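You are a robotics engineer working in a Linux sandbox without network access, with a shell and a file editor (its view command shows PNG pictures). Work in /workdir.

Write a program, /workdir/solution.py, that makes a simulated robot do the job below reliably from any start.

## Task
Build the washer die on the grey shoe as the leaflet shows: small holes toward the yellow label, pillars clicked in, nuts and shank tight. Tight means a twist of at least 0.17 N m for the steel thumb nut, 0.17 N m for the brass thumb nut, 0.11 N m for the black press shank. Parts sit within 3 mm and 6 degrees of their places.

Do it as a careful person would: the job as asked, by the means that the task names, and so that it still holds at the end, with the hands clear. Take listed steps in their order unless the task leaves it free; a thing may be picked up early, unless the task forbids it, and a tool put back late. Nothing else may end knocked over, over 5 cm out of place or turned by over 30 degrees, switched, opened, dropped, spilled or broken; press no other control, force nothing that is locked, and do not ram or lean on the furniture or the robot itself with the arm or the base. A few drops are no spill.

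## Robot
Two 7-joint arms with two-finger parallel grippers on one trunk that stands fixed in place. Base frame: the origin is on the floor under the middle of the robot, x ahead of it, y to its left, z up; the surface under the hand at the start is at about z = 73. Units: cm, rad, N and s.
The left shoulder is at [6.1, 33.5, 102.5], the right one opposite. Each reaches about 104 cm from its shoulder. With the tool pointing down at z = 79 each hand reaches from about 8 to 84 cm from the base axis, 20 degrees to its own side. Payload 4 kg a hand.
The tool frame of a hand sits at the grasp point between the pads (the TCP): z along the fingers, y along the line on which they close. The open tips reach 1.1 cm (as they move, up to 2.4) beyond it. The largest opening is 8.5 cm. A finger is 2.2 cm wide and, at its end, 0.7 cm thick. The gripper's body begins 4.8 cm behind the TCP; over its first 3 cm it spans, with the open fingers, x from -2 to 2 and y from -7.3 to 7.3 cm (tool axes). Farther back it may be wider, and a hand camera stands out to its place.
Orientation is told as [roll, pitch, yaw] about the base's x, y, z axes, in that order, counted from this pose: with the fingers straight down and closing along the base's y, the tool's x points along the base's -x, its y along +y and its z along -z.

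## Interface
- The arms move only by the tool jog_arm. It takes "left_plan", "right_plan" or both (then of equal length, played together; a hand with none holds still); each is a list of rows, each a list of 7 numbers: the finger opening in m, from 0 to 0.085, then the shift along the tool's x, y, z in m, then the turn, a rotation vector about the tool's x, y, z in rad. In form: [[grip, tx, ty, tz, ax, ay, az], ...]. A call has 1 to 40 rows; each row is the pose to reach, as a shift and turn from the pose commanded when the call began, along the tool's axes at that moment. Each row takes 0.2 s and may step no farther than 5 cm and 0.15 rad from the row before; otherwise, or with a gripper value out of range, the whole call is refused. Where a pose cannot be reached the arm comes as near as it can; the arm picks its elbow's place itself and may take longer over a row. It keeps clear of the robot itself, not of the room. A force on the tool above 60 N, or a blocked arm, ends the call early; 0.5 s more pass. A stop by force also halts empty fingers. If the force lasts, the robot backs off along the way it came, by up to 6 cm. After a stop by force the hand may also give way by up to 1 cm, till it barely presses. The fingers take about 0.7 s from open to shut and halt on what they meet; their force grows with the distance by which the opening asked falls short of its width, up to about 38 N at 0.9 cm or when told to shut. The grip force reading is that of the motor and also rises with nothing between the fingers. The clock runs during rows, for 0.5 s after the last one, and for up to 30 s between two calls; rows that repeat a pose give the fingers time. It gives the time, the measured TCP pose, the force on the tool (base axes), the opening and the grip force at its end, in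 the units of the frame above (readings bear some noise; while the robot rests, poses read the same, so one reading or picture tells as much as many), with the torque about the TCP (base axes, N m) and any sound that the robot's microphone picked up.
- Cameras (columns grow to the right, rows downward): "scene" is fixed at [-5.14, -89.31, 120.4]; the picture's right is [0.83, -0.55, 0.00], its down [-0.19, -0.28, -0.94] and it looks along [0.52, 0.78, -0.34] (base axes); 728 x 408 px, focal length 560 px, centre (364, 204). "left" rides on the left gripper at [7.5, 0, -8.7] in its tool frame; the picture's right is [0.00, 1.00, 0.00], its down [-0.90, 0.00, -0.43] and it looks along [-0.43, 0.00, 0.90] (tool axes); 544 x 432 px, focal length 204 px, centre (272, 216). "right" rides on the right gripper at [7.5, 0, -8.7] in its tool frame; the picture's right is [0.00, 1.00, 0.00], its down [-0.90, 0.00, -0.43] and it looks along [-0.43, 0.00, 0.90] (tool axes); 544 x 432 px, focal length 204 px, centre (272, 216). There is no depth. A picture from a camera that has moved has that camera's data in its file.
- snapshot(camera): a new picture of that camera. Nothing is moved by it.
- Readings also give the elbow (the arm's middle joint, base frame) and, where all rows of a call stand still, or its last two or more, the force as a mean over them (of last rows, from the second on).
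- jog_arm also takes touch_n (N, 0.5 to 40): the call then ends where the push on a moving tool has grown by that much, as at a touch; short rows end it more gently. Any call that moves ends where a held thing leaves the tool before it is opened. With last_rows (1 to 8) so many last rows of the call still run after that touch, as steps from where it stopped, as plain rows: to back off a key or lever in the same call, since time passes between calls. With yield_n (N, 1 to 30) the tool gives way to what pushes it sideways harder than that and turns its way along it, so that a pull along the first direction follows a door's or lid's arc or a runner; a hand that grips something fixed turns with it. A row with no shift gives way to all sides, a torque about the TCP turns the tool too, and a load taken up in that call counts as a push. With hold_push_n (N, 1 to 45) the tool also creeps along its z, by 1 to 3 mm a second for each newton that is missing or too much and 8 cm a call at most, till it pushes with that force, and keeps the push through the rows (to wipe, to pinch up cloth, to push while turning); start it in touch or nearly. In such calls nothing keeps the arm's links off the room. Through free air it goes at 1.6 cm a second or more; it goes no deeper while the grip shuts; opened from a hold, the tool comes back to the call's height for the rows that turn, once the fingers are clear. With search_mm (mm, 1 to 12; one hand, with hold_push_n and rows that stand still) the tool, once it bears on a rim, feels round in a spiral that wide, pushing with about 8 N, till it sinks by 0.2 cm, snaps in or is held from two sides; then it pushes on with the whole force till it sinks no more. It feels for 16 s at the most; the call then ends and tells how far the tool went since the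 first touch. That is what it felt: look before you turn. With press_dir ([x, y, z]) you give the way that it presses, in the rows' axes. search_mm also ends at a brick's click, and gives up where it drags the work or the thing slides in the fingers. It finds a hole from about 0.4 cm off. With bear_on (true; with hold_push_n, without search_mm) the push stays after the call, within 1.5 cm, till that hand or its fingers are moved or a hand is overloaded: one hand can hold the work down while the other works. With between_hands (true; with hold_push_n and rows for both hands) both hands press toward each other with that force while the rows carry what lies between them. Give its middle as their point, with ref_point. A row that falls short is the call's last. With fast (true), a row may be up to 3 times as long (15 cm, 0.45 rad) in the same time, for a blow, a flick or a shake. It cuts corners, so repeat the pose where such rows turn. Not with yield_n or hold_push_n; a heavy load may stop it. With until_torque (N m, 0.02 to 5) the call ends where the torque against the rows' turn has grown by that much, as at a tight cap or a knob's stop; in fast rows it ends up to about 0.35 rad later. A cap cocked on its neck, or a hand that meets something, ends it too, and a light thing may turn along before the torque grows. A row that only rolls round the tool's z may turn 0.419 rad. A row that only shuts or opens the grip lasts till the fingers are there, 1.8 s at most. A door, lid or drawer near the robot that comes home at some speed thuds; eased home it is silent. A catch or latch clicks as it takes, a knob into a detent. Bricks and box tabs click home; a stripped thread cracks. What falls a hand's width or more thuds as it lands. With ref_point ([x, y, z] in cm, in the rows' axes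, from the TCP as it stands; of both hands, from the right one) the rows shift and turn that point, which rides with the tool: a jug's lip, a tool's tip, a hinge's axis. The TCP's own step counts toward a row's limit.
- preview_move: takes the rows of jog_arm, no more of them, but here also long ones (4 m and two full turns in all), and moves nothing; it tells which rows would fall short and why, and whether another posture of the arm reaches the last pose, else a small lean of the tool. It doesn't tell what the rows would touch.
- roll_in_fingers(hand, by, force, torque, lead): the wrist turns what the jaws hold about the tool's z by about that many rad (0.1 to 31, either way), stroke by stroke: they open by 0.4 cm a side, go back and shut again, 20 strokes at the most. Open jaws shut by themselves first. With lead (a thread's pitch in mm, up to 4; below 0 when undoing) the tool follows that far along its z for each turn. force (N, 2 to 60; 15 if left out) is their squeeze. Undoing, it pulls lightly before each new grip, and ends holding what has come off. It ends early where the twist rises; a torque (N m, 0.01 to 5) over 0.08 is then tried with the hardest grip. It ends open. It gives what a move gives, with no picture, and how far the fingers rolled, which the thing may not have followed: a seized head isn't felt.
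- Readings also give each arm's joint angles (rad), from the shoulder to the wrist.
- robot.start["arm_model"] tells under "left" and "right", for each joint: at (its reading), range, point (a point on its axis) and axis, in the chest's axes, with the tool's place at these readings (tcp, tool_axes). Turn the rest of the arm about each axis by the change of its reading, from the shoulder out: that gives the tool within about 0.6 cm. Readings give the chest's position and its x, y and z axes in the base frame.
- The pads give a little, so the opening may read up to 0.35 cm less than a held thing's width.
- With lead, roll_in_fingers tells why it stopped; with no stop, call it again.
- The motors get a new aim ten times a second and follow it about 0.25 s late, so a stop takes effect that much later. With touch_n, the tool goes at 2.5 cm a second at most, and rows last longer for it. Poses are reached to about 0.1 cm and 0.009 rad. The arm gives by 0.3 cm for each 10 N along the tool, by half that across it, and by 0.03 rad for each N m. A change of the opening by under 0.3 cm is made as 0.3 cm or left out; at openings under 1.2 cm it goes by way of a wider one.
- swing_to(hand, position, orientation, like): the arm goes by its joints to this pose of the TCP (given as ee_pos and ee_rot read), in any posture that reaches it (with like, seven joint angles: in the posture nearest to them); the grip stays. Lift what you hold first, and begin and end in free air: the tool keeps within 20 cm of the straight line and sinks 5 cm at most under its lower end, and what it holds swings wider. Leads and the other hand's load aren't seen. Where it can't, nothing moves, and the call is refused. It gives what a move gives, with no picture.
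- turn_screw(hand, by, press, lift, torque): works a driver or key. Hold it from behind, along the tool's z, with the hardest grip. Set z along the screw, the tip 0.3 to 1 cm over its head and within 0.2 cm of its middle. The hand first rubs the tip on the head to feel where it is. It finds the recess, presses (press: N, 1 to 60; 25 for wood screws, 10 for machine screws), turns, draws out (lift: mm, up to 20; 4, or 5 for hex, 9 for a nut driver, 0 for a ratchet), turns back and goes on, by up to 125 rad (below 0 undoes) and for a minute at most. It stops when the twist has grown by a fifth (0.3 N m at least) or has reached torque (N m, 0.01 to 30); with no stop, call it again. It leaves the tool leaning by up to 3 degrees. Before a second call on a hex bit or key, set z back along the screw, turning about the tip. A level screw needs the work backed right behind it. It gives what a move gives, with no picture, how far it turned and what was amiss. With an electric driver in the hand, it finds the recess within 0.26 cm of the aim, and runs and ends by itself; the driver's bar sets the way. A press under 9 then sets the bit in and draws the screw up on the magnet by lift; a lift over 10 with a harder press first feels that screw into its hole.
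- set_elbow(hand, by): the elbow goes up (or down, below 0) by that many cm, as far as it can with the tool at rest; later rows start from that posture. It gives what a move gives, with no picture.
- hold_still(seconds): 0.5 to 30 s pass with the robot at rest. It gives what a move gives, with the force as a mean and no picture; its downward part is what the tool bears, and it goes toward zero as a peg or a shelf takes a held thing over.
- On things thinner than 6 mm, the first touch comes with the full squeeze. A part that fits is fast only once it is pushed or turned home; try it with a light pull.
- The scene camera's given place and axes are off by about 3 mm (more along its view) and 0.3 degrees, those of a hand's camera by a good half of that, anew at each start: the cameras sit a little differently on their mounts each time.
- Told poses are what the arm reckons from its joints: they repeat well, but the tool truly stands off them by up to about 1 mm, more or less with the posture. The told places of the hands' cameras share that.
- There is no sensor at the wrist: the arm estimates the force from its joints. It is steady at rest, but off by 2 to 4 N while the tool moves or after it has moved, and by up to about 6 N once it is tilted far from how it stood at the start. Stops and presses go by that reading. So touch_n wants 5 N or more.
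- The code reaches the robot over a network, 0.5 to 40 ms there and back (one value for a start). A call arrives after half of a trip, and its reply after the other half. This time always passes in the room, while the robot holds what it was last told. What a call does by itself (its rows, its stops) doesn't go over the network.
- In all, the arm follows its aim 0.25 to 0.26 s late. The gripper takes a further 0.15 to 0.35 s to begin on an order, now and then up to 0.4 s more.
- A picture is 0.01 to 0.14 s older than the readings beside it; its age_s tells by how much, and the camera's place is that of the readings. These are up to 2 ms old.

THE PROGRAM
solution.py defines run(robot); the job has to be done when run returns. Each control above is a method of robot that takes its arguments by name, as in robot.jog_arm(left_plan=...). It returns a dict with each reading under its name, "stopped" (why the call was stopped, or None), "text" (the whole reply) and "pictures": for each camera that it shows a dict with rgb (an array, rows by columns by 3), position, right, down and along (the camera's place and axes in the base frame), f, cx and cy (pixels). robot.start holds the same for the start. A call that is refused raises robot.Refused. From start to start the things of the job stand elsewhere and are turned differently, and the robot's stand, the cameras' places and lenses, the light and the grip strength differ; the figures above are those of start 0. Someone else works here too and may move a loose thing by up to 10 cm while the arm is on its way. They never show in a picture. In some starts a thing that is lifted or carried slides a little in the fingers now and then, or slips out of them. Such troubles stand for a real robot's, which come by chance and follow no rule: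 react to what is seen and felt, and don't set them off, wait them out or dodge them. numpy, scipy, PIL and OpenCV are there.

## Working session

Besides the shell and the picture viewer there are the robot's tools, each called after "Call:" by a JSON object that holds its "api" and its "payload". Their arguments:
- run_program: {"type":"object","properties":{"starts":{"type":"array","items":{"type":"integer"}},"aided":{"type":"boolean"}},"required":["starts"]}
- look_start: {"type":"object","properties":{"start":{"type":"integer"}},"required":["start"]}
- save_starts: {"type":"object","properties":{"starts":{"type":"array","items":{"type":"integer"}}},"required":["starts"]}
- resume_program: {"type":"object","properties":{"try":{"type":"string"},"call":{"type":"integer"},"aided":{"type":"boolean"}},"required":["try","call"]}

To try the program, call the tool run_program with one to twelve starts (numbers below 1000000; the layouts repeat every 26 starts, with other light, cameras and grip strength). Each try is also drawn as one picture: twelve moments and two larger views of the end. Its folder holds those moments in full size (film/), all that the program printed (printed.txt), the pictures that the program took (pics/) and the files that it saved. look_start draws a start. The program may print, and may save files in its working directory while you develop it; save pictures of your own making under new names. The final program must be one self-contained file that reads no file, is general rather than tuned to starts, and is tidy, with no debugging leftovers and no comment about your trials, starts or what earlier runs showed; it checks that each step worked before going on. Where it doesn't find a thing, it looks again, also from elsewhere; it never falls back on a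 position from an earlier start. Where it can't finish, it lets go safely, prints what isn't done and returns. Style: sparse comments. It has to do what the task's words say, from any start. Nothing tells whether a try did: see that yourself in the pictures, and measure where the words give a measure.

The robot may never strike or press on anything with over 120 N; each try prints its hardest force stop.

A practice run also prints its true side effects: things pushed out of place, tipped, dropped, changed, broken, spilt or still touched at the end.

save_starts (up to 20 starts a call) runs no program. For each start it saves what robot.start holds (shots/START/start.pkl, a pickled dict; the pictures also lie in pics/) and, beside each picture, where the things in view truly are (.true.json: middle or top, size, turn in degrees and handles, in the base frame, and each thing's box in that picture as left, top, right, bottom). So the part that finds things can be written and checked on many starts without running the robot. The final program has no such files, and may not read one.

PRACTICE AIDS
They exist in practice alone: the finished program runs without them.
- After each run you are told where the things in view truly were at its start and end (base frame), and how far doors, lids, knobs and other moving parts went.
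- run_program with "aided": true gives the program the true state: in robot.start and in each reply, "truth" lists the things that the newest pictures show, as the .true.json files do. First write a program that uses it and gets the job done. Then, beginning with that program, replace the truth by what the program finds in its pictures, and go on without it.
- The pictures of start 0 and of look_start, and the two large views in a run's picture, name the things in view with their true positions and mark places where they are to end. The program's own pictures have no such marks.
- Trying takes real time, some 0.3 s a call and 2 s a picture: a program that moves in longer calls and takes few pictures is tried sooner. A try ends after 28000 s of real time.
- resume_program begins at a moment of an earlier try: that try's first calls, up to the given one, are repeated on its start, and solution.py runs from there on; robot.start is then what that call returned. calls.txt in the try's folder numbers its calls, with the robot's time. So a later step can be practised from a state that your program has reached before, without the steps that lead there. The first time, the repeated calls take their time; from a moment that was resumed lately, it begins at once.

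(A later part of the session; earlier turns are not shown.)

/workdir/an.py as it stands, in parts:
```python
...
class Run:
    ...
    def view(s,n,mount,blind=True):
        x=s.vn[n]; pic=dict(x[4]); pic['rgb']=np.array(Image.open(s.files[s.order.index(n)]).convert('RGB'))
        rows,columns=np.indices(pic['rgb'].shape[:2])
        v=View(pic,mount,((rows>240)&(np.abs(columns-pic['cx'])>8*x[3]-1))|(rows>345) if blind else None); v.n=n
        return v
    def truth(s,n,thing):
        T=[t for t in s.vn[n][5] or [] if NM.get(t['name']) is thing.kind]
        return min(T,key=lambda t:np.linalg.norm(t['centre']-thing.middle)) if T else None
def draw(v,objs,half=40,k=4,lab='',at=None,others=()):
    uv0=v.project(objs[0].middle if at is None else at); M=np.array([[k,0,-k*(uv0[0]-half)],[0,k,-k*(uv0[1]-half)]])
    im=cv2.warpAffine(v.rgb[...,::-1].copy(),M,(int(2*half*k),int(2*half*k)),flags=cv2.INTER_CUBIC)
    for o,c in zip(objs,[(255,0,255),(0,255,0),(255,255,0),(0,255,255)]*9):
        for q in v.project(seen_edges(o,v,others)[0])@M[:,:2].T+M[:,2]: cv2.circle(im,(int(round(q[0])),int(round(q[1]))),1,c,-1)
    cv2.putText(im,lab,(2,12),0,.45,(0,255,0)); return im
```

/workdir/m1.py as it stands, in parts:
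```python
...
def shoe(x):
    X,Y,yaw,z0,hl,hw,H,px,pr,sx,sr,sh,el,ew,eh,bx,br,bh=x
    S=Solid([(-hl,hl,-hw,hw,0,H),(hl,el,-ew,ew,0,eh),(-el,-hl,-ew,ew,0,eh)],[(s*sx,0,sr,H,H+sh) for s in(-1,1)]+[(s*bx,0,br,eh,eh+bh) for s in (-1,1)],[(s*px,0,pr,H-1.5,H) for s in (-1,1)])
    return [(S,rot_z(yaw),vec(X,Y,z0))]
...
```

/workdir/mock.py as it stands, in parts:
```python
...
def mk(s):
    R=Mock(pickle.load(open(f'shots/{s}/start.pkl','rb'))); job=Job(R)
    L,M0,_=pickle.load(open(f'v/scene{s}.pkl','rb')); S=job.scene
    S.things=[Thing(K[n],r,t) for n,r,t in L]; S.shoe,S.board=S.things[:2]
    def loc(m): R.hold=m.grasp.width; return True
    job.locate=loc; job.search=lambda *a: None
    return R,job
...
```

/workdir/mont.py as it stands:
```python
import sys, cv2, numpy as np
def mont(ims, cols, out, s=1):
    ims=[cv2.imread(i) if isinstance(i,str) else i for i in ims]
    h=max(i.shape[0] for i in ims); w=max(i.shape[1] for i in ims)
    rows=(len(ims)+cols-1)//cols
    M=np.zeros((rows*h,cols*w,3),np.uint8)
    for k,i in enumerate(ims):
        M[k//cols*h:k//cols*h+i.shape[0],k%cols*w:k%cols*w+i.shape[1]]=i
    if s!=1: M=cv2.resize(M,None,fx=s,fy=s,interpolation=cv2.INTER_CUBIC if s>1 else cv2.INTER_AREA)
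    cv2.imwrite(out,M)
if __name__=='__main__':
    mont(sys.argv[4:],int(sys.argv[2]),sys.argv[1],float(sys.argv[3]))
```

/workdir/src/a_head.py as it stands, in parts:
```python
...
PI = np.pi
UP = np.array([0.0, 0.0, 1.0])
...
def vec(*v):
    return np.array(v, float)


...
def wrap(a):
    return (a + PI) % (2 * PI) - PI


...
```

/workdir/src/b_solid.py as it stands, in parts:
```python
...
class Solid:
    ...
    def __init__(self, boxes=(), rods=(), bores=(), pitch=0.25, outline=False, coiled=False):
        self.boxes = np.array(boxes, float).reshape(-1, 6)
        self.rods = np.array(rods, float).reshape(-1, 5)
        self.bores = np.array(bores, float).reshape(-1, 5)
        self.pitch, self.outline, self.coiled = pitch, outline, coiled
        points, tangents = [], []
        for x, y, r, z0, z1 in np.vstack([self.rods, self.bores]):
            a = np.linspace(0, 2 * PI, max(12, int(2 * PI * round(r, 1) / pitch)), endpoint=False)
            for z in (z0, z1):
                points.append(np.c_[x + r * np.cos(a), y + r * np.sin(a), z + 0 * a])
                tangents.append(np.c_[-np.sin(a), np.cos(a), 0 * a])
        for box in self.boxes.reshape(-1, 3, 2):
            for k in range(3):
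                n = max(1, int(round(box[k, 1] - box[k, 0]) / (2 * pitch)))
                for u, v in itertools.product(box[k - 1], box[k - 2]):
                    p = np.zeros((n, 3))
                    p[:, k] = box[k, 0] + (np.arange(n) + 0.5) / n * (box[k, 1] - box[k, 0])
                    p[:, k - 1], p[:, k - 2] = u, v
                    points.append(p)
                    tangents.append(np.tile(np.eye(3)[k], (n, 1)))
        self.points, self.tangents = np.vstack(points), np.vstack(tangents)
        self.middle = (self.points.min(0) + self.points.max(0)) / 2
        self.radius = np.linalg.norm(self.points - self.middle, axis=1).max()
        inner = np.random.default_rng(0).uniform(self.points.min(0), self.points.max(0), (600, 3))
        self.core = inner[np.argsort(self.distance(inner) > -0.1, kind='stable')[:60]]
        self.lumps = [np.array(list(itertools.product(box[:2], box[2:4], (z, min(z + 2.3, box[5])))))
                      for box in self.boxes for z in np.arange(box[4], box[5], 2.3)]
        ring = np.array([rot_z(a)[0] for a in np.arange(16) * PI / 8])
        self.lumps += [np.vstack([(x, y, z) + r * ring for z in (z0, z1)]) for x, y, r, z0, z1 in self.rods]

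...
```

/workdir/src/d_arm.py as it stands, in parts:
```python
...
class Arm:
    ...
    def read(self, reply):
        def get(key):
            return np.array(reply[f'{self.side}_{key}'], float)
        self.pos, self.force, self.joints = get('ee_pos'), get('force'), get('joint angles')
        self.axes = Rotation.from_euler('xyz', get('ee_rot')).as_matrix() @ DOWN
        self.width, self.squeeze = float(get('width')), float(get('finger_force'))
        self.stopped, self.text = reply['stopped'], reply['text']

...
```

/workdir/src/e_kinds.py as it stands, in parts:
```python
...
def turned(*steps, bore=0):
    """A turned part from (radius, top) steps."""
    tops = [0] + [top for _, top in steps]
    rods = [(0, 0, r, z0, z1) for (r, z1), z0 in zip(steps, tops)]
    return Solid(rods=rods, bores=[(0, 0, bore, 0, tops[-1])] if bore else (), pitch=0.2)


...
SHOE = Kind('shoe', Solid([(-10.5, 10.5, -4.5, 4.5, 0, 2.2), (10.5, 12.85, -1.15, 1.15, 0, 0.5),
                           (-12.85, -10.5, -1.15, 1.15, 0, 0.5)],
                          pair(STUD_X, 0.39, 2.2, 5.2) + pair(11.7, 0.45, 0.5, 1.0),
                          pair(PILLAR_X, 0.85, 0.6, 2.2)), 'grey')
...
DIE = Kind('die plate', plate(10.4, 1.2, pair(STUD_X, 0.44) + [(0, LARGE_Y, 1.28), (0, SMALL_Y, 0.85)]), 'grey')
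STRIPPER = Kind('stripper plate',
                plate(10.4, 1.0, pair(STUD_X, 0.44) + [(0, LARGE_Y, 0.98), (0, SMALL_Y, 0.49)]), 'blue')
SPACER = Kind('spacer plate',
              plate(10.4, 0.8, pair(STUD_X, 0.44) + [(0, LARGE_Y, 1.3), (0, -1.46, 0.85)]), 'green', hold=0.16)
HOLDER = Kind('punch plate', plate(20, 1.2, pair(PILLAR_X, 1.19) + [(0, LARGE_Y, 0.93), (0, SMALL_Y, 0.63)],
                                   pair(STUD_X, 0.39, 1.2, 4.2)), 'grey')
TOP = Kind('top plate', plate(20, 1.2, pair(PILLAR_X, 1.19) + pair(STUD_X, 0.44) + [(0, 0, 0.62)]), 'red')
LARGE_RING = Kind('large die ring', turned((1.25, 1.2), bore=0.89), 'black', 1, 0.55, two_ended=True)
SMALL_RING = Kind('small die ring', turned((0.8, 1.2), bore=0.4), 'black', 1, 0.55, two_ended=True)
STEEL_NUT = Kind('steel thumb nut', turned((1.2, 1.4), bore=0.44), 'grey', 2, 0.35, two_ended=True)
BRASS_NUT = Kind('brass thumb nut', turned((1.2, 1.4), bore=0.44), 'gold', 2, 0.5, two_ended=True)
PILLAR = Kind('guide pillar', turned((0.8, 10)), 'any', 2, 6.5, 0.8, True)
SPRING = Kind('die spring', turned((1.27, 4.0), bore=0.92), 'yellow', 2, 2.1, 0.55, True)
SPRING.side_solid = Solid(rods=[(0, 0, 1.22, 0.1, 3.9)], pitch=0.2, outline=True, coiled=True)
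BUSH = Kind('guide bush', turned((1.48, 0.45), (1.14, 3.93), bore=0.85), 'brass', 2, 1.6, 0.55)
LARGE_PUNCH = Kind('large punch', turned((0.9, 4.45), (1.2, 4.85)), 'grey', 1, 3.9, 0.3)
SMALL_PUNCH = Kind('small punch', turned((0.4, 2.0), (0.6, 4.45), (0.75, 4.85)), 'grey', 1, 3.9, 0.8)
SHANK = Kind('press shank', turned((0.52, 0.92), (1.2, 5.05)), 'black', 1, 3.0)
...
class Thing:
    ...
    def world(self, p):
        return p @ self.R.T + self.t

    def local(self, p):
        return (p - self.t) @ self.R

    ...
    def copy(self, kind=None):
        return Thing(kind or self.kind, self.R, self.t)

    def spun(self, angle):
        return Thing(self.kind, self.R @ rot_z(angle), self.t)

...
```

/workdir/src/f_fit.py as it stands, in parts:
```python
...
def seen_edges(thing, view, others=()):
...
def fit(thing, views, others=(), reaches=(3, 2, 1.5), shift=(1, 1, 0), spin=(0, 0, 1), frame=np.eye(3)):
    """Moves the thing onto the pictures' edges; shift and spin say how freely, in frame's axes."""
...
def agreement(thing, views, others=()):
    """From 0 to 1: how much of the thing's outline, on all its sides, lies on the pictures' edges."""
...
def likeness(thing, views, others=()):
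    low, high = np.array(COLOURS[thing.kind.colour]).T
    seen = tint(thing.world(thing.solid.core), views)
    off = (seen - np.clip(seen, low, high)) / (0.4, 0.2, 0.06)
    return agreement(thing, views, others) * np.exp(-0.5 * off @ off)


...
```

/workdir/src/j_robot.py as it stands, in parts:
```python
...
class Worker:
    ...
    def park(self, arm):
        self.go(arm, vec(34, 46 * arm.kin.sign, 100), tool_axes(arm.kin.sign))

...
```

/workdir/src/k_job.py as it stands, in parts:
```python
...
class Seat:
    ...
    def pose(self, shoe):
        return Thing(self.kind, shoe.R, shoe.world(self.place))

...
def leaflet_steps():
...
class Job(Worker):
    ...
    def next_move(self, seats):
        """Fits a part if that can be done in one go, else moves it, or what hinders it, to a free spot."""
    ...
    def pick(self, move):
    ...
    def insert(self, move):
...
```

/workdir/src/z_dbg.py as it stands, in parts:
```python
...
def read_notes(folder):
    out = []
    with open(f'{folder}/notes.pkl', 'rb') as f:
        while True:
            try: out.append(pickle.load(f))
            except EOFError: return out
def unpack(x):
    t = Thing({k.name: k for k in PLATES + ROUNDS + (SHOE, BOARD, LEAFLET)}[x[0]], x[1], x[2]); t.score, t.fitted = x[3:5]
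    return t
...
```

View /workdir/v/a.png

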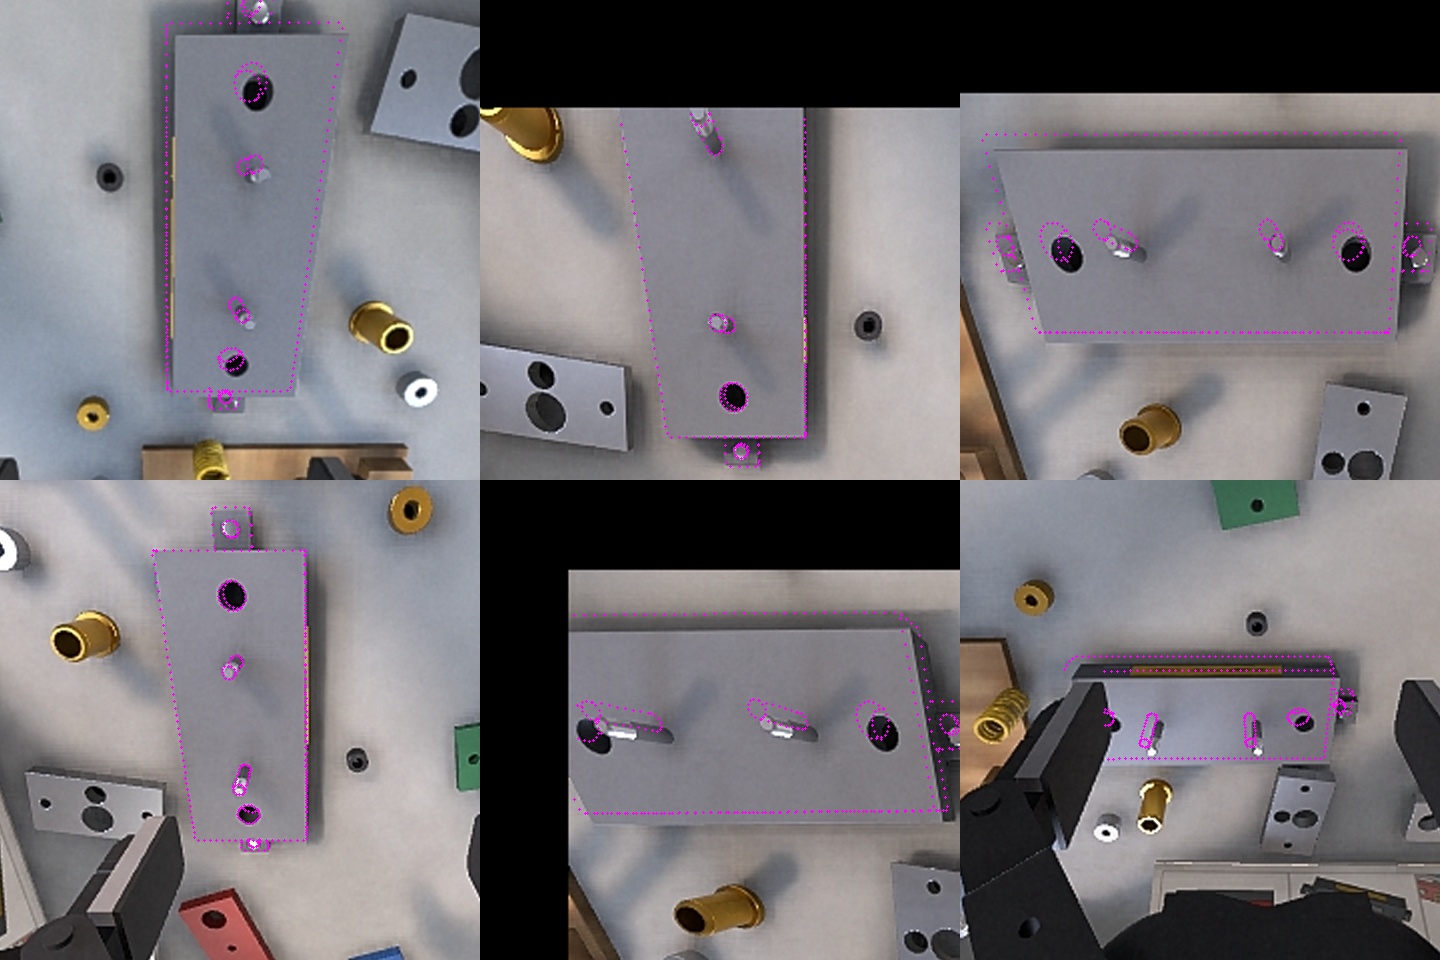

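```bash
cd /workdir && cat > ed.py <<'EOF'
def sub(f,a,b):
    f='/workdir/src/'+f; s=open(f).read(); assert s.count(a)==1,(f,a,s.count(a)); open(f,'w').write(s.replace(a,b))
EOF
python3 - <<'EOF'
from ed import sub
sub('e_kinds.py','turned((1.48, 0.45), (1.14, 3.93), bore=0.85)','turned((1.48, 0.6), (1.14, 3.93), bore=0.85)')
sub('e_kinds.py','turned((0.9, 4.45), (1.2, 4.85))','turned((0.9, 4.1), (1.2, 4.87))')
sub('e_kinds.py','turned((0.4, 2.0), (0.6, 4.45), (0.75, 4.85))','turned((0.4, 2.0), (0.6, 4.1), (0.75, 4.87))')
EOF
cat > a4.py <<'EOF'
from an import *
BASE={LARGE_RING:DIE,SMALL_RING:DIE,LARGE_PUNCH:HOLDER,SMALL_PUNCH:HOLDER,SHANK:TOP,BRASS_NUT:TOP,STEEL_NUT:STRIPPER,SPACER:HOLDER,TOP:HOLDER}
ims=[]
for name in ('009_start9','009_start0','009_start8'):
    r=Run(name); k=0
    for x in r.notes:
        if x[0] in('hold','stuck'):
            th=unpack(x[6]); things=[unpack(t) for t in x[8]]; v=r.view(x[1],x[5]); R=x[4]
            if th.kind is STRIPPER:
                k+=1
                if k>3: continue
            h=fit(th.copy(),[v],(),(5,3,2,1.5,1.5),(.3,.15,.02),(.002,.05,.004),R)
            d=(h.middle-th.middle)@R; w=Rotation.from_matrix(h.R@th.R.T).as_rotvec()@R
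            t=r.truth(x[1],th); e=(t['centre']-th.middle)@R if t else np.zeros(3)+9
            if abs(e).max()>2: e=e*np.nan
            for t_ in things:
                if t_.fitted and t_.kind in (HOLDER,SPACER,TOP): t_.t[2]+=.2
            base=[t for t in things if t.kind is BASE.get(th.kind,SHOE)][0]
            s=''
            if np.linalg.norm(base.t[:2]-th.t[:2])<8.5:
                b=fit(base.copy(),[v],[o for o in things if o is not base]+[h],(3,2,1.5,1.5),(.2,.2,0),(0,0,.01))
                at=vec(*th.t[:2],base.t[2]); db=(b.world(base.local(at))-at)@R
                s=f'base {db[:2]} yaw {np.degrees(b.yaw-base.yaw):.2f} agr {agreement(b,[v],things+[h]):.2f} rel {((h.t-th.t)@R-db)[:2]}'
            print(name[-1],x[1],x[2][0],th.kind.name[:11].ljust(11),'d',d,'true',e[:2],'spin',np.degrees(w).round(1),'agr %.2f'%agreement(h,[v]),s)
            if th.kind in (PILLAR,LARGE_PUNCH,SMALL_PUNCH,SHANK,BUSH,SPRING) and name[-1]=='8': ims.append(draw(v,[h],60,2.5,str(x[1])))
mont(ims,6,'v/a.png')
EOF
python3 a4.py
```

```text
9 122 l die plate   d [ 0.02 -0.02  0.  ] true [ 0.11 -0.02] spin [ 0.  -0.1  0. ] agr 0.69 base [-0.08 -0.11] yaw -0.03 agr 0.71 rel [0.1  0.09]
9 143 r large die r d [ 0.   -0.04  0.  ] true [0.09 0.13] spin [-0.  -2.3 -0. ] agr 0.54 base [-0.12 -0.14] yaw 0.14 agr 0.61 rel [0.1 0.1]
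9 164 r small die r d [-0.07 -0.11  0.  ] true [0.05 0.11] spin [-0.  -2.4 -0. ] agr 0.32 base [-0.01 -0.05] yaw -0.08 agr 0.73 rel [-0.08 -0.06]
9 185 r stripper pl d [-0.05 -0.04 -0.01] true [ 0.   -0.13] spin [ 0.  -1.2 -0.1] agr 0.76 base [0.09 0.01] yaw 0.16 agr 0.65 rel [-0.15 -0.05]
9 199 r stripper pl d [-0.34 -0.03 -0.01] true [-0.35 -0.12] spin [ 0.  -4.1 -0.1] agr 0.70 base [ 0.05 -0.01] yaw 0.03 agr 0.56 rel [-0.42 -0.02]
9 204 r stripper pl d [-0.04  0.05 -0.  ] true [-0.48 -0.01] spin [ 0.   1.4 -0. ] agr 0.23 
0 119 r die plate   d [0.04 0.02 0.  ] true [-0.01  0.08] spin [-0.   0.   0.1] agr 0.65 base [ 0.01 -0.03] yaw 0.07 agr 0.61 rel [0.03 0.05]
0 139 r large die r d [-0. -0.  0.] true [-0.02  0.01] spin [-0.  -1.4 -0. ] agr 0.49 base [-0.05 -0.02] yaw -0.20 agr 0.61 rel [0.04 0.02]
0 160 r small die r d [-0.06 -0.    0.  ] true [0.06 0.  ] spin [ 0.   0.8 -0. ] agr 0.22 base [-0.04  0.04] yaw -0.05 agr 0.73 rel [-0.01 -0.04]
0 182 l stripper pl d [-0.04  0.01  0.  ] true [-0.    0.01] spin [ 0.  -0.4  0.1] agr 0.75 base [0.02 0.02] yaw 0.04 agr 0.71 rel [-0.06 -0.01]
0 211 r steel thumb d [-0.05 -0.02  0.  ] true [0.01 0.05] spin [ 0.  -0.3 -0. ] agr 0.79 base [0.14 0.06] yaw 0.32 agr 0.24 rel [-0.19 -0.08]
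0 248 r steel thumb d [-0.07 -0.01  0.  ] true [nan nan] spin [ 0. -3.  0.] agr 0.42 base [0.02 0.05] yaw 0.05 agr 0.70 rel [-0.12 -0.06]
0 271 r guide pilla d [ 0.01 -0.02  0.  ] true [nan nan] spin [ 0.  -1.2  0. ] agr 0.44 base [-0.1   0.06] yaw 0.14 agr 0.51 rel [ 0.   -0.08]
0 295 r guide pilla d [-0.06 -0.03 -0.  ] true [-0.19 -0.05] spin [-0.  -1.2 -0. ] agr 0.67 base [0.02 0.01] yaw 0.15 agr 0.57 rel [-0.18 -0.04]
0 319 r die spring  d [-0.05 -0.02 -0.  ] true [0.01 0.01] spin [-0.  -3.7  0. ] agr 0.46 base [-0.01  0.03] yaw 0.04 agr 0.38 rel [-0.17 -0.05]
0 338 r die spring  d [-0.2   0.01  0.  ] true [-0.12 -0.04] spin [ 0.  -3.9  0. ] agr 0.61 base [-0.05  0.02] yaw -0.22 agr 0.34 rel [-0.29 -0.01]
0 358 r guide bush  d [-0.04  0.03 -0.  ] true [0.02 0.06] spin [-0.  -4.1 -0. ] agr 0.56 base [-0.13  0.08] yaw 0.00 agr 0.48 rel [-0.05 -0.05]
0 379 l guide bush  d [ 0.01 -0.    0.  ] true [0.09 0.  ] spin [ 0.   1.1 -0. ] agr 0.54 base [-0.09  0.02] yaw -0.19 agr 0.51 rel [ 0.13 -0.02]
0 395 l punch plate d [-0.04 -0.    0.  ] true [-0.09  0.  ] spin [ 0.  -0.4 -0.1] agr 0.67 base [-0.02  0.  ] yaw -0.01 agr 0.10 rel [-0.04 -0.01]
0 410 l punch plate d [ 0.01 -0.   -0.04] true [-0.01 -0.03] spin [ 0.  -2.7  0. ] agr 0.55 base [0.04 0.07] yaw 0.38 agr 0.50 rel [-0.13 -0.08]
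8 121 l die plate   d [-0.   -0.04 -0.  ] true [-0.02 -0.04] spin [ 0.  -0.9  0.1] agr 0.61 base [ 0.02 -0.05] yaw -0.03 agr 0.60 rel [-0.03  0.01]
8 145 r large die r d [-0. -0.  0.] true [0.04 0.08] spin [ 0.   1.6 -0. ] agr 0.65 
8 161 r large die r d [0.02 0.   0.  ] true [ 0.04 -0.06] spin [ 0.  -2.3 -0. ] agr 0.48 base [-0.01  0.09] yaw 0.12 agr 0.61 rel [ 0.01 -0.08]
8 183 r small die r d [-0.09  0.04  0.  ] true [-0.11 -0.04] spin [-0.   0.6  0. ] agr 0.36 
8 198 r small die r d [ 0.   -0.01  0.  ] true [ 0.03 -0.01] spin [-0.   0.4 -0. ] agr 0.26 base [-0.    0.03] yaw 0.14 agr 0.70 rel [ 0.01 -0.04]
8 234 l stripper pl d [-0.05  0.01  0.01] true [-0.03  0.04] spin [ 0.  -0.2  0. ] agr 0.66 base [ 0. -0.] yaw 0.08 agr 0.62 rel [-0.05  0.01]
8 253 r steel thumb d [-0.02 -0.01  0.  ] true [0.01 0.01] spin [-0. -1. -0.] agr 0.54 base [ 0.06 -0.06] yaw -0.09 agr 0.84 rel [-0.09  0.05]
8 276 r steel thumb d [-0.01 -0.04  0.  ] true [nan nan] spin [ 0.   2.5 -0. ] agr 0.54 
8 291 r steel thumb d [-0.06 -0.05  0.  ] true [nan nan] spin [-0.  0. -0.] agr 0.64 base [ 0.03 -0.08] yaw -0.03 agr 0.53 rel [-0.09  0.03]
8 314 r guide pilla d [ 0.09 -0.02 -0.  ] true [0.31 0.05] spin [-0.   1.2  0. ] agr 0.39 base [ 0.01 -0.07] yaw -0.13 agr 0.48 rel [0.17 0.05]
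8 328 r guide pilla d [-0.02 -0.03 -0.  ] true [0.25 0.06] spin [-0.   0.4  0. ] agr 0.12 base [ 0.04 -0.01] yaw -0.04 agr 0.44 rel [-0.03 -0.01]
8 334 r guide pilla d [ 0.08 -0.01 -0.  ] true [ 0.24 -0.  ] spin [-0.   1.9  0. ] agr 0.55 
8 349 r guide pilla d [-0.02  0.    0.  ] true [-0.06  0.11] spin [-0.  -1.5 -0. ] agr 0.43 base [ 0.01 -0.02] yaw -0.13 agr 0.54 rel [-0.16  0.03]
8 374 r guide pilla d [-0.06 -0.01  0.  ] true [nan nan] spin [ 0.  -2.7 -0. ] agr 0.45 base [0.03 0.01] yaw -0.30 agr 0.47 rel [-0.32 -0.03]
8 397 r die spring  d [-0.16 -0.05  0.  ] true [-0.09  0.01] spin [ 0.  -1.8 -0. ] agr 0.40 base [ 0.03 -0.03] yaw -0.27 agr 0.39 rel [-0.25 -0.02]
8 413 r die spring  d [-0.03  0.01  0.  ] true [ 0.03 -0.06] spin [ 0.  -2.3  0. ] agr 0.57 base [ 0.01 -0.03] yaw 0.08 agr 0.34 rel [-0.12  0.04]
8 430 r guide bush  d [ 0.02 -0.04  0.  ] true [0.08 0.04] spin [ 0.   1.9 -0. ] agr 0.69 base [ 0.   -0.01] yaw 0.08 agr 0.53 rel [ 0.08 -0.03]
8 448 r guide bush  d [ 0.01 -0.03  0.  ] true [ 0.05 -0.05] spin [ 0.   2.5 -0. ] agr 0.74 
8 467 l guide bush  d [-0.06  0.01  0.  ] true [0.02 0.04] spin [-0.   0.9  0. ] agr 0.66 base [-0.    0.05] yaw -0.24 agr 0.39 rel [-0.02 -0.05]
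8 485 l punch plate d [-0.01 -0.01  0.01] true [0.01 0.01] spin [ 0.  -0.1  0. ] agr 0.60 
8 501 l punch plate d [0.02 0.01 0.01] true [ 0.03 -0.06] spin [ 0.  -0.5  0. ] agr 0.62 base [0.02 0.02] yaw -0.03 agr -0.04 rel [-0.02 -0.01]
8 524 r large punch d [ 0.02 -0.01  0.01] true [ 0.1  -0.01] spin [-0.  -1.7  0. ] agr 0.54 
8 539 r large punch d [-0.04  0.01  0.  ] true [-0.   -0.01] spin [-0.   1.3  0. ] agr 0.24 base [-0.05  0.07] yaw -0.07 agr 0.76 rel [ 0.07 -0.06]
8 557 r small punch d [-0.07 -0.03  0.  ] true [ 0.   -0.04] spin [-0.  -1.3 -0. ] agr 0.47 base [-0.07 -0.01] yaw -0.11 agr 0.64 rel [-0.06 -0.02]
8 575 r spacer plat d [-0.03 -0.03  0.01] true [-0.06  0.07] spin [-0. -0. -0.] agr 0.73 base [-0.02 -0.08] yaw -0.06 agr 0.76 rel [-0.02  0.06]
8 595 l top plate   d [-0.01  0.03 -0.02] true [-0.02  0.04] spin [-0.   0.1 -0.1] agr 0.87 base [-0.01  0.03] yaw -0.12 agr 0.96 rel [-0.   -0.01]
8 614 l brass thumb d [-0.03 -0.05  0.  ] true [nan nan] spin [-0.  -0.4 -0. ] agr 0.60 base [-0.03 -0.03] yaw 0.14 agr 0.90 rel [-0.01 -0.02]
8 644 r brass thumb d [ 0.02 -0.03  0.  ] true [-0.04  0.09] spin [-0. -1. -0.] agr 0.58 base [-0.05 -0.08] yaw 0.36 agr 0.84 rel [0.06 0.05]
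8 675 r press shank d [ 0.03 -0.03 -0.  ] true [nan nan] spin [ 0.   3.1 -0. ] agr 0.47 
8 690 r press shank d [ 0.03 -0.03 -0.  ] true [nan nan] spin [ 0.  -0.8  0. ] agr 0.55 base [ 0.   -0.06] yaw 0.03 agr 0.75 rel [-0.01  0.03]
```

View /workdir/v/a.png

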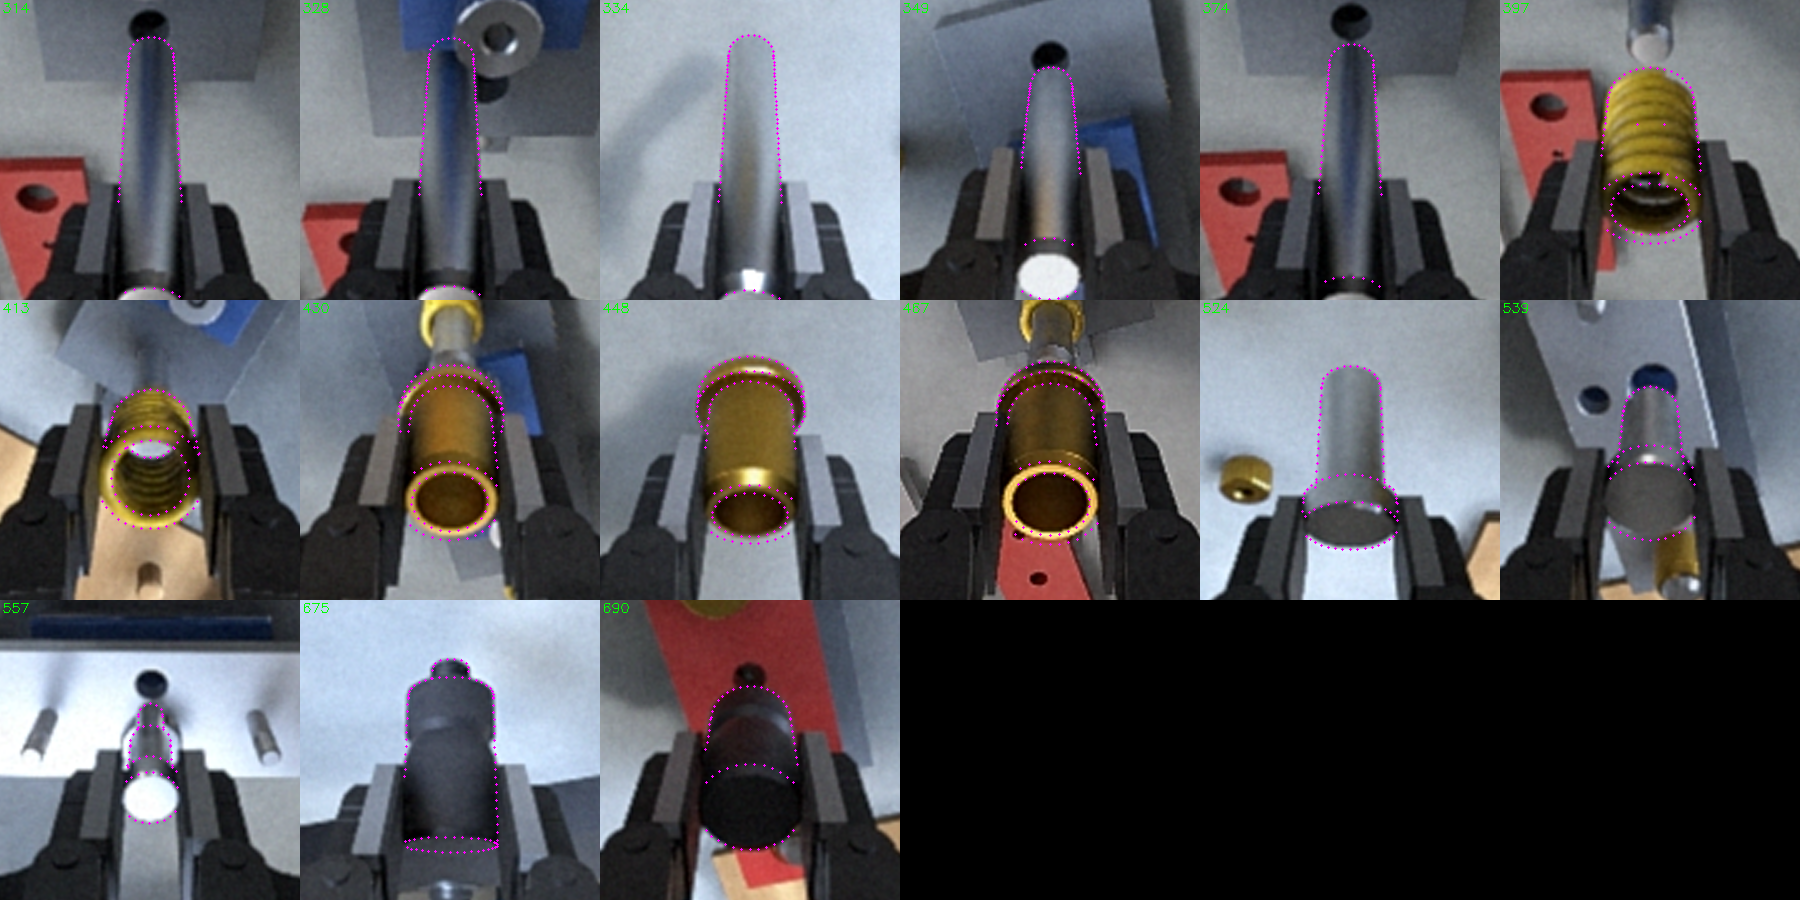

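```bash
cd /workdir && cat > a5.py <<'EOF'
from an import *
for name in ('009_start9','009_start0','009_start8'):
    r=Run(name)
    for x in r.notes:
        if x[0]=='hold':
            th=unpack(x[6]); shoe=unpack(x[8][0])
            if not th.kind.round and np.linalg.norm(th.t[:2]-shoe.t[:2])<1:
                w=Rotation.from_matrix(th.R@shoe.R.T).as_rotvec() if abs(wrap(th.yaw-shoe.yaw))<1 else Rotation.from_matrix(th.spun(PI).R@shoe.R.T).as_rotvec()
                print(name[-1],x[1],x[2],th.kind.name,np.degrees(w),(th.t-shoe.t)[:2])
ims=[]
for ch,ln in ((0,0),(.15,.15),(.2,.2),(.2,.4),(.25,.3)):
    PILLAR.solid=turned((.8-ch,ln),(.8,10-ln),(.8-ch,10)) if ch else turned((.8,10)); out=[]
    for name in ('009_start0','009_start8'):
        r=Run(name)
        for x in r.notes:
            if x[0]=='pick' and x[7][0]==PILLAR.name:
                th=unpack(x[7]); v=r.view(x[1],x[5]); others=[unpack(t) for t in x[8] if np.linalg.norm(t[2]-th.t)>1]
                tr=vec(round(th.t[0]/5)*5,round(th.t[1]/5)*5,th.t[2]) if th.t[0]>60 else vec(48.3,-3.98,73)
                th.t=tr+(.1,-.1,0); fit(th,[v],others,(5,3,2,1.5)); out.append(f'{((th.t-tr)@x[4])[:2]} {agreement(th,[v],others):.2f}')
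                if ch==.2 and ln==.2: ims.append(draw(v,[th],22,8,'',th.world(UP*9.5)))
    print(ch,ln,*out)
mont(ims,5,'v/a.png')
EOF
python3 a5.py; grep -B8 -A3 "cannot go" runs/009_start8/log.txt | cut -c1-150; grep -n -E "^ *(258|259|260|439|44[0-9])\b" runs/009_start8/calls.txt | cut -c1-250
```

```text
9 122 left die plate [-0.    0.    0.23] [ 0.04 -0.03]
9 185 right stripper plate [ 0.11 -0.11 -0.28] [ 0.05 -0.02]
9 221 right stripper plate [-0.23  0.11  0.12] [0.   0.02]
9 257 right stripper plate [0.23 0.23 0.12] [ 0.03 -0.01]
9 292 right stripper plate [-0.11 -0.29 -0.11] [-0.  0.]
9 327 right stripper plate [-0.11  0.11 -0.17] [-0.01 -0.06]
9 362 right stripper plate [ 0.12 -0.29  0.18] [0.02 0.02]
0 119 right die plate [-0.17  0.   -0.17] [0.01 0.  ]
0 182 left stripper plate [-0.11  0.23  0.12] [-0.02 -0.01]
0 395 left punch plate [ 0.12  0.11 -0.4 ] [-0.01 -0.01]
8 121 left die plate [ 0.17  0.11 -0.06] [ 0.08 -0.02]
8 234 left stripper plate [-0.11  0.11 -0.17] [ 0.   -0.01]
8 501 left punch plate [-0.06 -0.11 -0.11] [0.01 0.03]
8 575 right spacer plate [-0.    0.23  0.14] [0.02 0.  ]
8 595 left top plate [0.34 0.   0.06] [ 0.01 -0.01]
0 0 [ 0.16 -0.01] 0.50 [0.12 0.  ] 0.34 [ 0.13 -0.11] 0.56 [-0.31 -0.09] 0.35 [ 0.11 -0.08] 0.55
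0.15 0.15 [ 0.07 -0.01] 0.20 [ 0.03 -0.  ] 0.14 [ 0.   -0.11] 0.46 [-0.07 -0.08] 0.57 [-0.01 -0.08] 0.57
0.2 0.2 [ 0.04 -0.01] 0.21 [-0.02 -0.  ] 0.20 [-0.04 -0.1 ] 0.61 [-0.09 -0.07] 0.64 [-0.07 -0.07] 0.65
0.2 0.4 [-0.04 -0.02] 0.25 [-0.07 -0.01] 0.28 [-0.07 -0.11] 0.51 [-0.12 -0.08] 0.58 [-0.09 -0.07] 0.55
0.25 0.3 [-0.01 -0.01] 0.31 [-0.03 -0.01] 0.28 [-0.09 -0.11] 0.62 [-0.11 -0.08] 0.66 [-0.12 -0.07] 0.63
    #439 look right [ 72.06 -36.91  90.55]
  seen <guide bush [ 74.49 -46.26  74.97] tilt 0 yaw -75.0 s 0.67> moved [ 0.04 -0.11 -0.  ]
    #440 2195s r jog_a  [ 74.5  -46.23  80.23] F [ 1.   3.4 -2. ] w 4.12 0.1 
    #441 2198s r jog_a {'touch_n': 6} [ 74.51 -46.29  77.17] F [ 2.6  2.2 -0.3] w 4.12 0.0 
    #442 2201s r jog_a  [ 74.51 -46.29  77.17] F [ 2.9  2.1 -0.3] w 2.24 43.1 
  gripped 2.24 off [-0.06  0.01  0.03]
    #443 2203s r jog_a  [ 74.48 -46.2   79.71] F [ 2.1  3.3 -2.7] w 2.24 42.8 
    #444 2205s r jog_a  [ 74.55 -46.16  84.39] F [ 2.1  0.3 -0.9] w 2.24 42.5 
TROUBLE the right arm cannot go there: it found no way there; nothing moved
    #445 2217s r swing  [ 61.24 -25.12  82.54] F [ 1.7  3.7 -2.9] w 2.24 42.5 
    #446 2228s r swing  [47.95 -4.04 80.68] F [ 0.7  2.9 -4.3] w 2.24 42.8 
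    #447 2230s r jog_a  [48.   -4.05 80.19] F [-0.1  3.2 -2.9] w 2.24 42.9 
258:258 645.3 s roll_in_fingers
259:259 717.1 s roll_in_fingers
260:260 755.5 s roll_in_fingers
439:439 1351.5 s snapshot
440:440 1352.9 s jog_arm
441:441 1355.0 s jog_arm
442:442 1356.5 s jog_arm
443:443 1357.8 s jog_arm
444:444 1359.0 s jog_arm
445:445 1363.4 s swing_to
446:446 1367.6 s swing_to
447:447 1368.4 s jog_arm
448:448 1368.4 s snapshot
449:449 1369.5 s jog_arm
```

View /workdir/v/a.png

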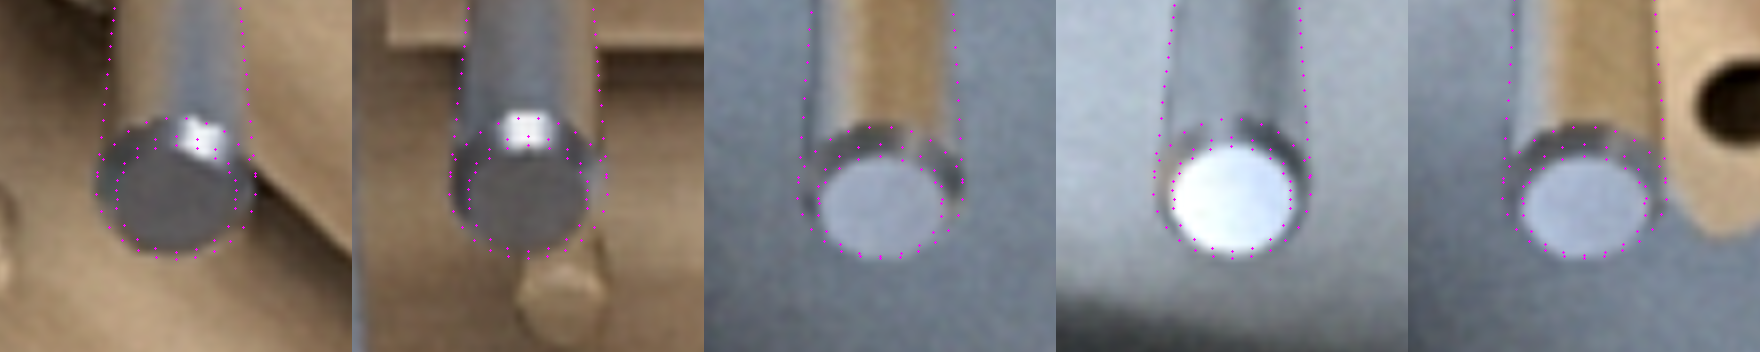

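```bash
cd /workdir && cat > a6.py <<'EOF'
from mock import *
notes=read_notes('runs/009_start8'); st=[x for x in notes if x[0]=='state' and x[1]==436][0]
R,job=mk(8); S=job.scene; S.things=[unpack(t) for t in st[2]]; S.shoe,S.board=S.things[:2]
a=job.arms[1]; job.active=a; job.park(a)
print(a.kin.range.T)
seats=[s for s in leaflet_steps()[7] if not any(t.fitted and t.kind is BUSH and np.linalg.norm(t.t-s.pose(S.shoe).t)<1 for t in S.things)]
m=job.next_move(seats); job.pick(m)
old=R.swing_to
def sw(**k): print('from',np.array(R.st['right_joint angles']),'to',np.array(k['like']),np.array(k['position']),np.array(k['orientation'])); return old(**k)
R.swing_to=sw
job.insert(m)
EOF
python3 a6.py
```

```text
[[-3.05 -2.2  -3.05  0.03 -3.05 -2.04 -3.05]
 [ 3.05  2.2   3.05  2.53  3.05  2.04  3.05]]
from [-0.23  1.09 -0.45  0.79  0.67  1.28  1.67] to [ 0.36  0.99 -0.47  0.83  0.19  1.23 -2.22] [62.25  7.01 90.28] [-0.   -0.25  1.57]
```

```bash
cd /workdir && python3 - <<'EOF'
from ed import sub
sub('e_kinds.py',"turned((0.8, 10))","turned((0.6, 0.2), (0.8, 9.8), (0.6, 10))")
sub('b_solid.py','''        for x, y, r, z0, z1 in np.vstack([self.rods, self.bores]):
            a = np.linspace(0, 2 * PI, max(12, int(2 * PI * round(r, 1) / pitch)), endpoint=False)
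            for z in (z0, z1):
''','''        for x, y, r, z0, z1 in np.vstack([self.rods, self.bores]):
            a = np.linspace(0, 2 * PI, max(12, int(2 * PI * round(r, 1) / pitch)), endpoint=False)
            chamfer = z1 - z0 < 0.25
            for z in (z1 if z0 else z0,) if chamfer else (z0, z1):
''')
EOF
cat > a7.py <<'EOF'
from an import *
ims=[]
for name in ('009_start9','009_start0','009_start8'):
    r=Run(name)
    for x in r.notes:
        if x[0]=='seated':
            things=[unpack(t) for t in x[8]]; v=r.view(x[1],x[5]); R=x[4]
            for t_ in things:
                if t_.fitted: t_.t[2]+={HOLDER:.2,SPACER:.2,TOP:.2,BRASS_NUT:.2,SHANK:.2,LARGE_PUNCH:.58,SMALL_PUNCH:.58}.get(t_.kind,0)
            th=things[-1]; others=things[:-1]
            h=fit(th.copy(),[v],others,(4,3,2,1.5),(.06,.06,.3),(.05,.05,.01))
            t=r.truth(x[1],th); e=(t['centre']-th.middle) if t else np.zeros(3)+9
            print(name[-1],x[1],th.kind.name[:11].ljust(11),'d',h.middle-th.middle,'tilt %.1f'%np.degrees(h.tilt),'agr %.2f'%agreement(h,[v],others),'like %.2f'%likeness(h,[v],others),'n',len(seen_edges(h,v,others)[0]),'true',e if abs(e).max()<2 else '',t and t['tilt'])
            if name[-1]=='8' or x[1] in(151,175,168,199): ims.append(draw(v,[h],50,3,str(x[1]),others=others,at=h.world(UP*h.kind.height)))
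mont(ims,6,'v/a.png')
EOF
python3 a7.py
```

```text
9 129 die plate   d [-0.05  0.01  0.04] tilt 0.3 agr 0.75 like 0.75 n 167 true [-0.08  0.08 -0.  ] 0
9 151 large die r d [ 0.02 -0.04  0.02] tilt 2.2 agr 0.41 like 0.41 n 83 true [-0.18 -0.22  0.6 ] 35
9 175 small die r d [ 0.09 -0.01  0.07] tilt 1.0 agr 0.20 like 0.20 n 44 true [-1.28 -0.51  1.2 ] 0
0 126 die plate   d [-0.01  0.04  0.01] tilt 0.3 agr 0.70 like 0.70 n 167 true [-0.01  0.09  0.  ] 0
0 147 large die r d [-0.05 -0.04  0.  ] tilt 0.8 agr 0.67 like 0.67 n 83 true [-0.01 -0.01  0.  ] 0
0 168 small die r d [ 0.02  0.03 -0.07] tilt 0.8 agr 0.18 like 0.18 n 45 true [-0.01  0.09  0.9 ] 24
0 199 stripper pl d [ 0.07 -0.05  0.44] tilt 2.0 agr 0.85 like 0.85 n 145 true [ 0.09 -0.01  0.4 ] 2
0 222 steel thumb d [-0.02  0.01  0.06] tilt 1.9 agr 0.77 like 0.77 n 72 true [-0.01 -0.01  0.  ] 0
0 259 steel thumb d [-0.01  0.    0.03] tilt 2.0 agr 0.76 like 0.76 n 71 true  0
0 284 guide pilla d [-0.    0.01  0.01] tilt 0.4 agr 0.38 like 0.38 n 89 true  0
0 308 guide pilla d [-0.02 -0.02 -0.07] tilt 0.3 agr 0.81 like 0.81 n 89 true [-0.01 -0.01  0.  ] 0
0 326 die spring  d [ 0.01  0.01 -0.  ] tilt 4.2 agr 0.69 like 0.69 n 84 true [-0.01 -0.01 -0.  ] 0
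0 345 die spring  d [-0.03  0.01  0.1 ] tilt 4.3 agr 0.66 like 0.66 n 84 true [-0.11  0.09  0.  ] 0
0 364 guide bush  d [-0.04 -0.   -0.03] tilt 3.5 agr 0.47 like 0.47 n 133 true [-0.01 -0.01  0.03] 0
0 385 guide bush  d [-0.01 -0.04 -0.12] tilt 1.7 agr 0.71 like 0.71 n 135 true [-0.01 -0.01  0.04] 0
8 128 die plate   d [-0.01 -0.02  0.  ] tilt 0.1 agr 0.75 like 0.75 n 165 true [-0.05 -0.04  0.  ] 0
8 168 large die r d [ 0.04 -0.03 -0.05] tilt 0.7 agr 0.72 like 0.72 n 83 true [-0.05  0.06 -0.  ] 0
8 206 small die r d [ 0.02  0.   -0.11] tilt 0.2 agr 0.77 like 0.77 n 43 true [-0.05  0.07  0.  ] 0
8 241 stripper pl d [ 0.02 -0.02  0.03] tilt 0.3 agr 0.82 like 0.82 n 144 true [-0.05 -0.04  0.  ] 0
8 264 steel thumb d [ 0.02 -0.01 -0.02] tilt 2.6 agr 0.69 like 0.69 n 72 true [-0.05 -0.04 -0.  ] 0
8 302 steel thumb d [ 0.01 -0.01 -0.01] tilt 2.5 agr 0.72 like 0.72 n 71 true  0
8 363 guide pilla d [ 0.02  0.01 -0.04] tilt 0.3 agr 0.39 like 0.39 n 89 true [-0.06 -0.03  0.  ] 0
8 387 guide pilla d [ 0.03  0.   -0.  ] tilt 0.7 agr 0.42 like 0.42 n 105 true  0
8 403 die spring  d [0.05 0.04 0.17] tilt 2.2 agr 0.57 like 0.57 n 86 true [-0.05  0.06 -0.  ] 0
8 420 die spring  d [ 0.04 -0.01  0.03] tilt 1.3 agr 0.68 like 0.68 n 77 true [-0.06 -0.04  0.  ] 0
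8 436 guide bush  d [ 0.02  0.01 -0.13] tilt 1.9 agr 0.60 like 0.60 n 136 true [-0.06 -0.04  0.04] 0
8 474 guide bush  d [-0.05  0.01 -0.17] tilt 1.4 agr 0.61 like 0.61 n 135 true [-0.05 -0.04  0.03] 0
8 508 punch plate d [ 0.   -0.04 -0.01] tilt 0.5 agr 0.73 like 0.73 n 236 true [-0.05 -0.04  0.  ] 0
8 545 large punch d [ 0.   -0.01 -0.13] tilt 0.7 agr 0.54 like 0.54 n 60 true [-0.05  0.06 -0.07] 0
8 563 small punch d [0.02 0.   0.1 ] tilt 0.8 agr 0.58 like 0.58 n 48 true [ 0.05  0.07 -0.06] 0
8 582 spacer plat d [ 0.06 -0.04 -0.17] tilt 2.4 agr 0.60 like 0.60 n 129 true [0.05 0.06 0.  ] 0
8 602 top plate   d [0.05 0.04 0.01] tilt 0.3 agr 0.84 like 0.84 n 201 true [0.05 0.06 0.  ] 0
8 631 brass thumb d [ 0.01  0.01 -0.  ] tilt 1.8 agr 0.71 like 0.71 n 71 true  0
8 661 brass thumb d [-0.01 -0.    0.03] tilt 1.9 agr 0.65 like 0.65 n 72 true [-0.16  0.06  0.  ] 0
8 700 press shank d [-0.   -0.08 -0.04] tilt 0.9 agr 0.78 like 0.78 n 72 true  None
```

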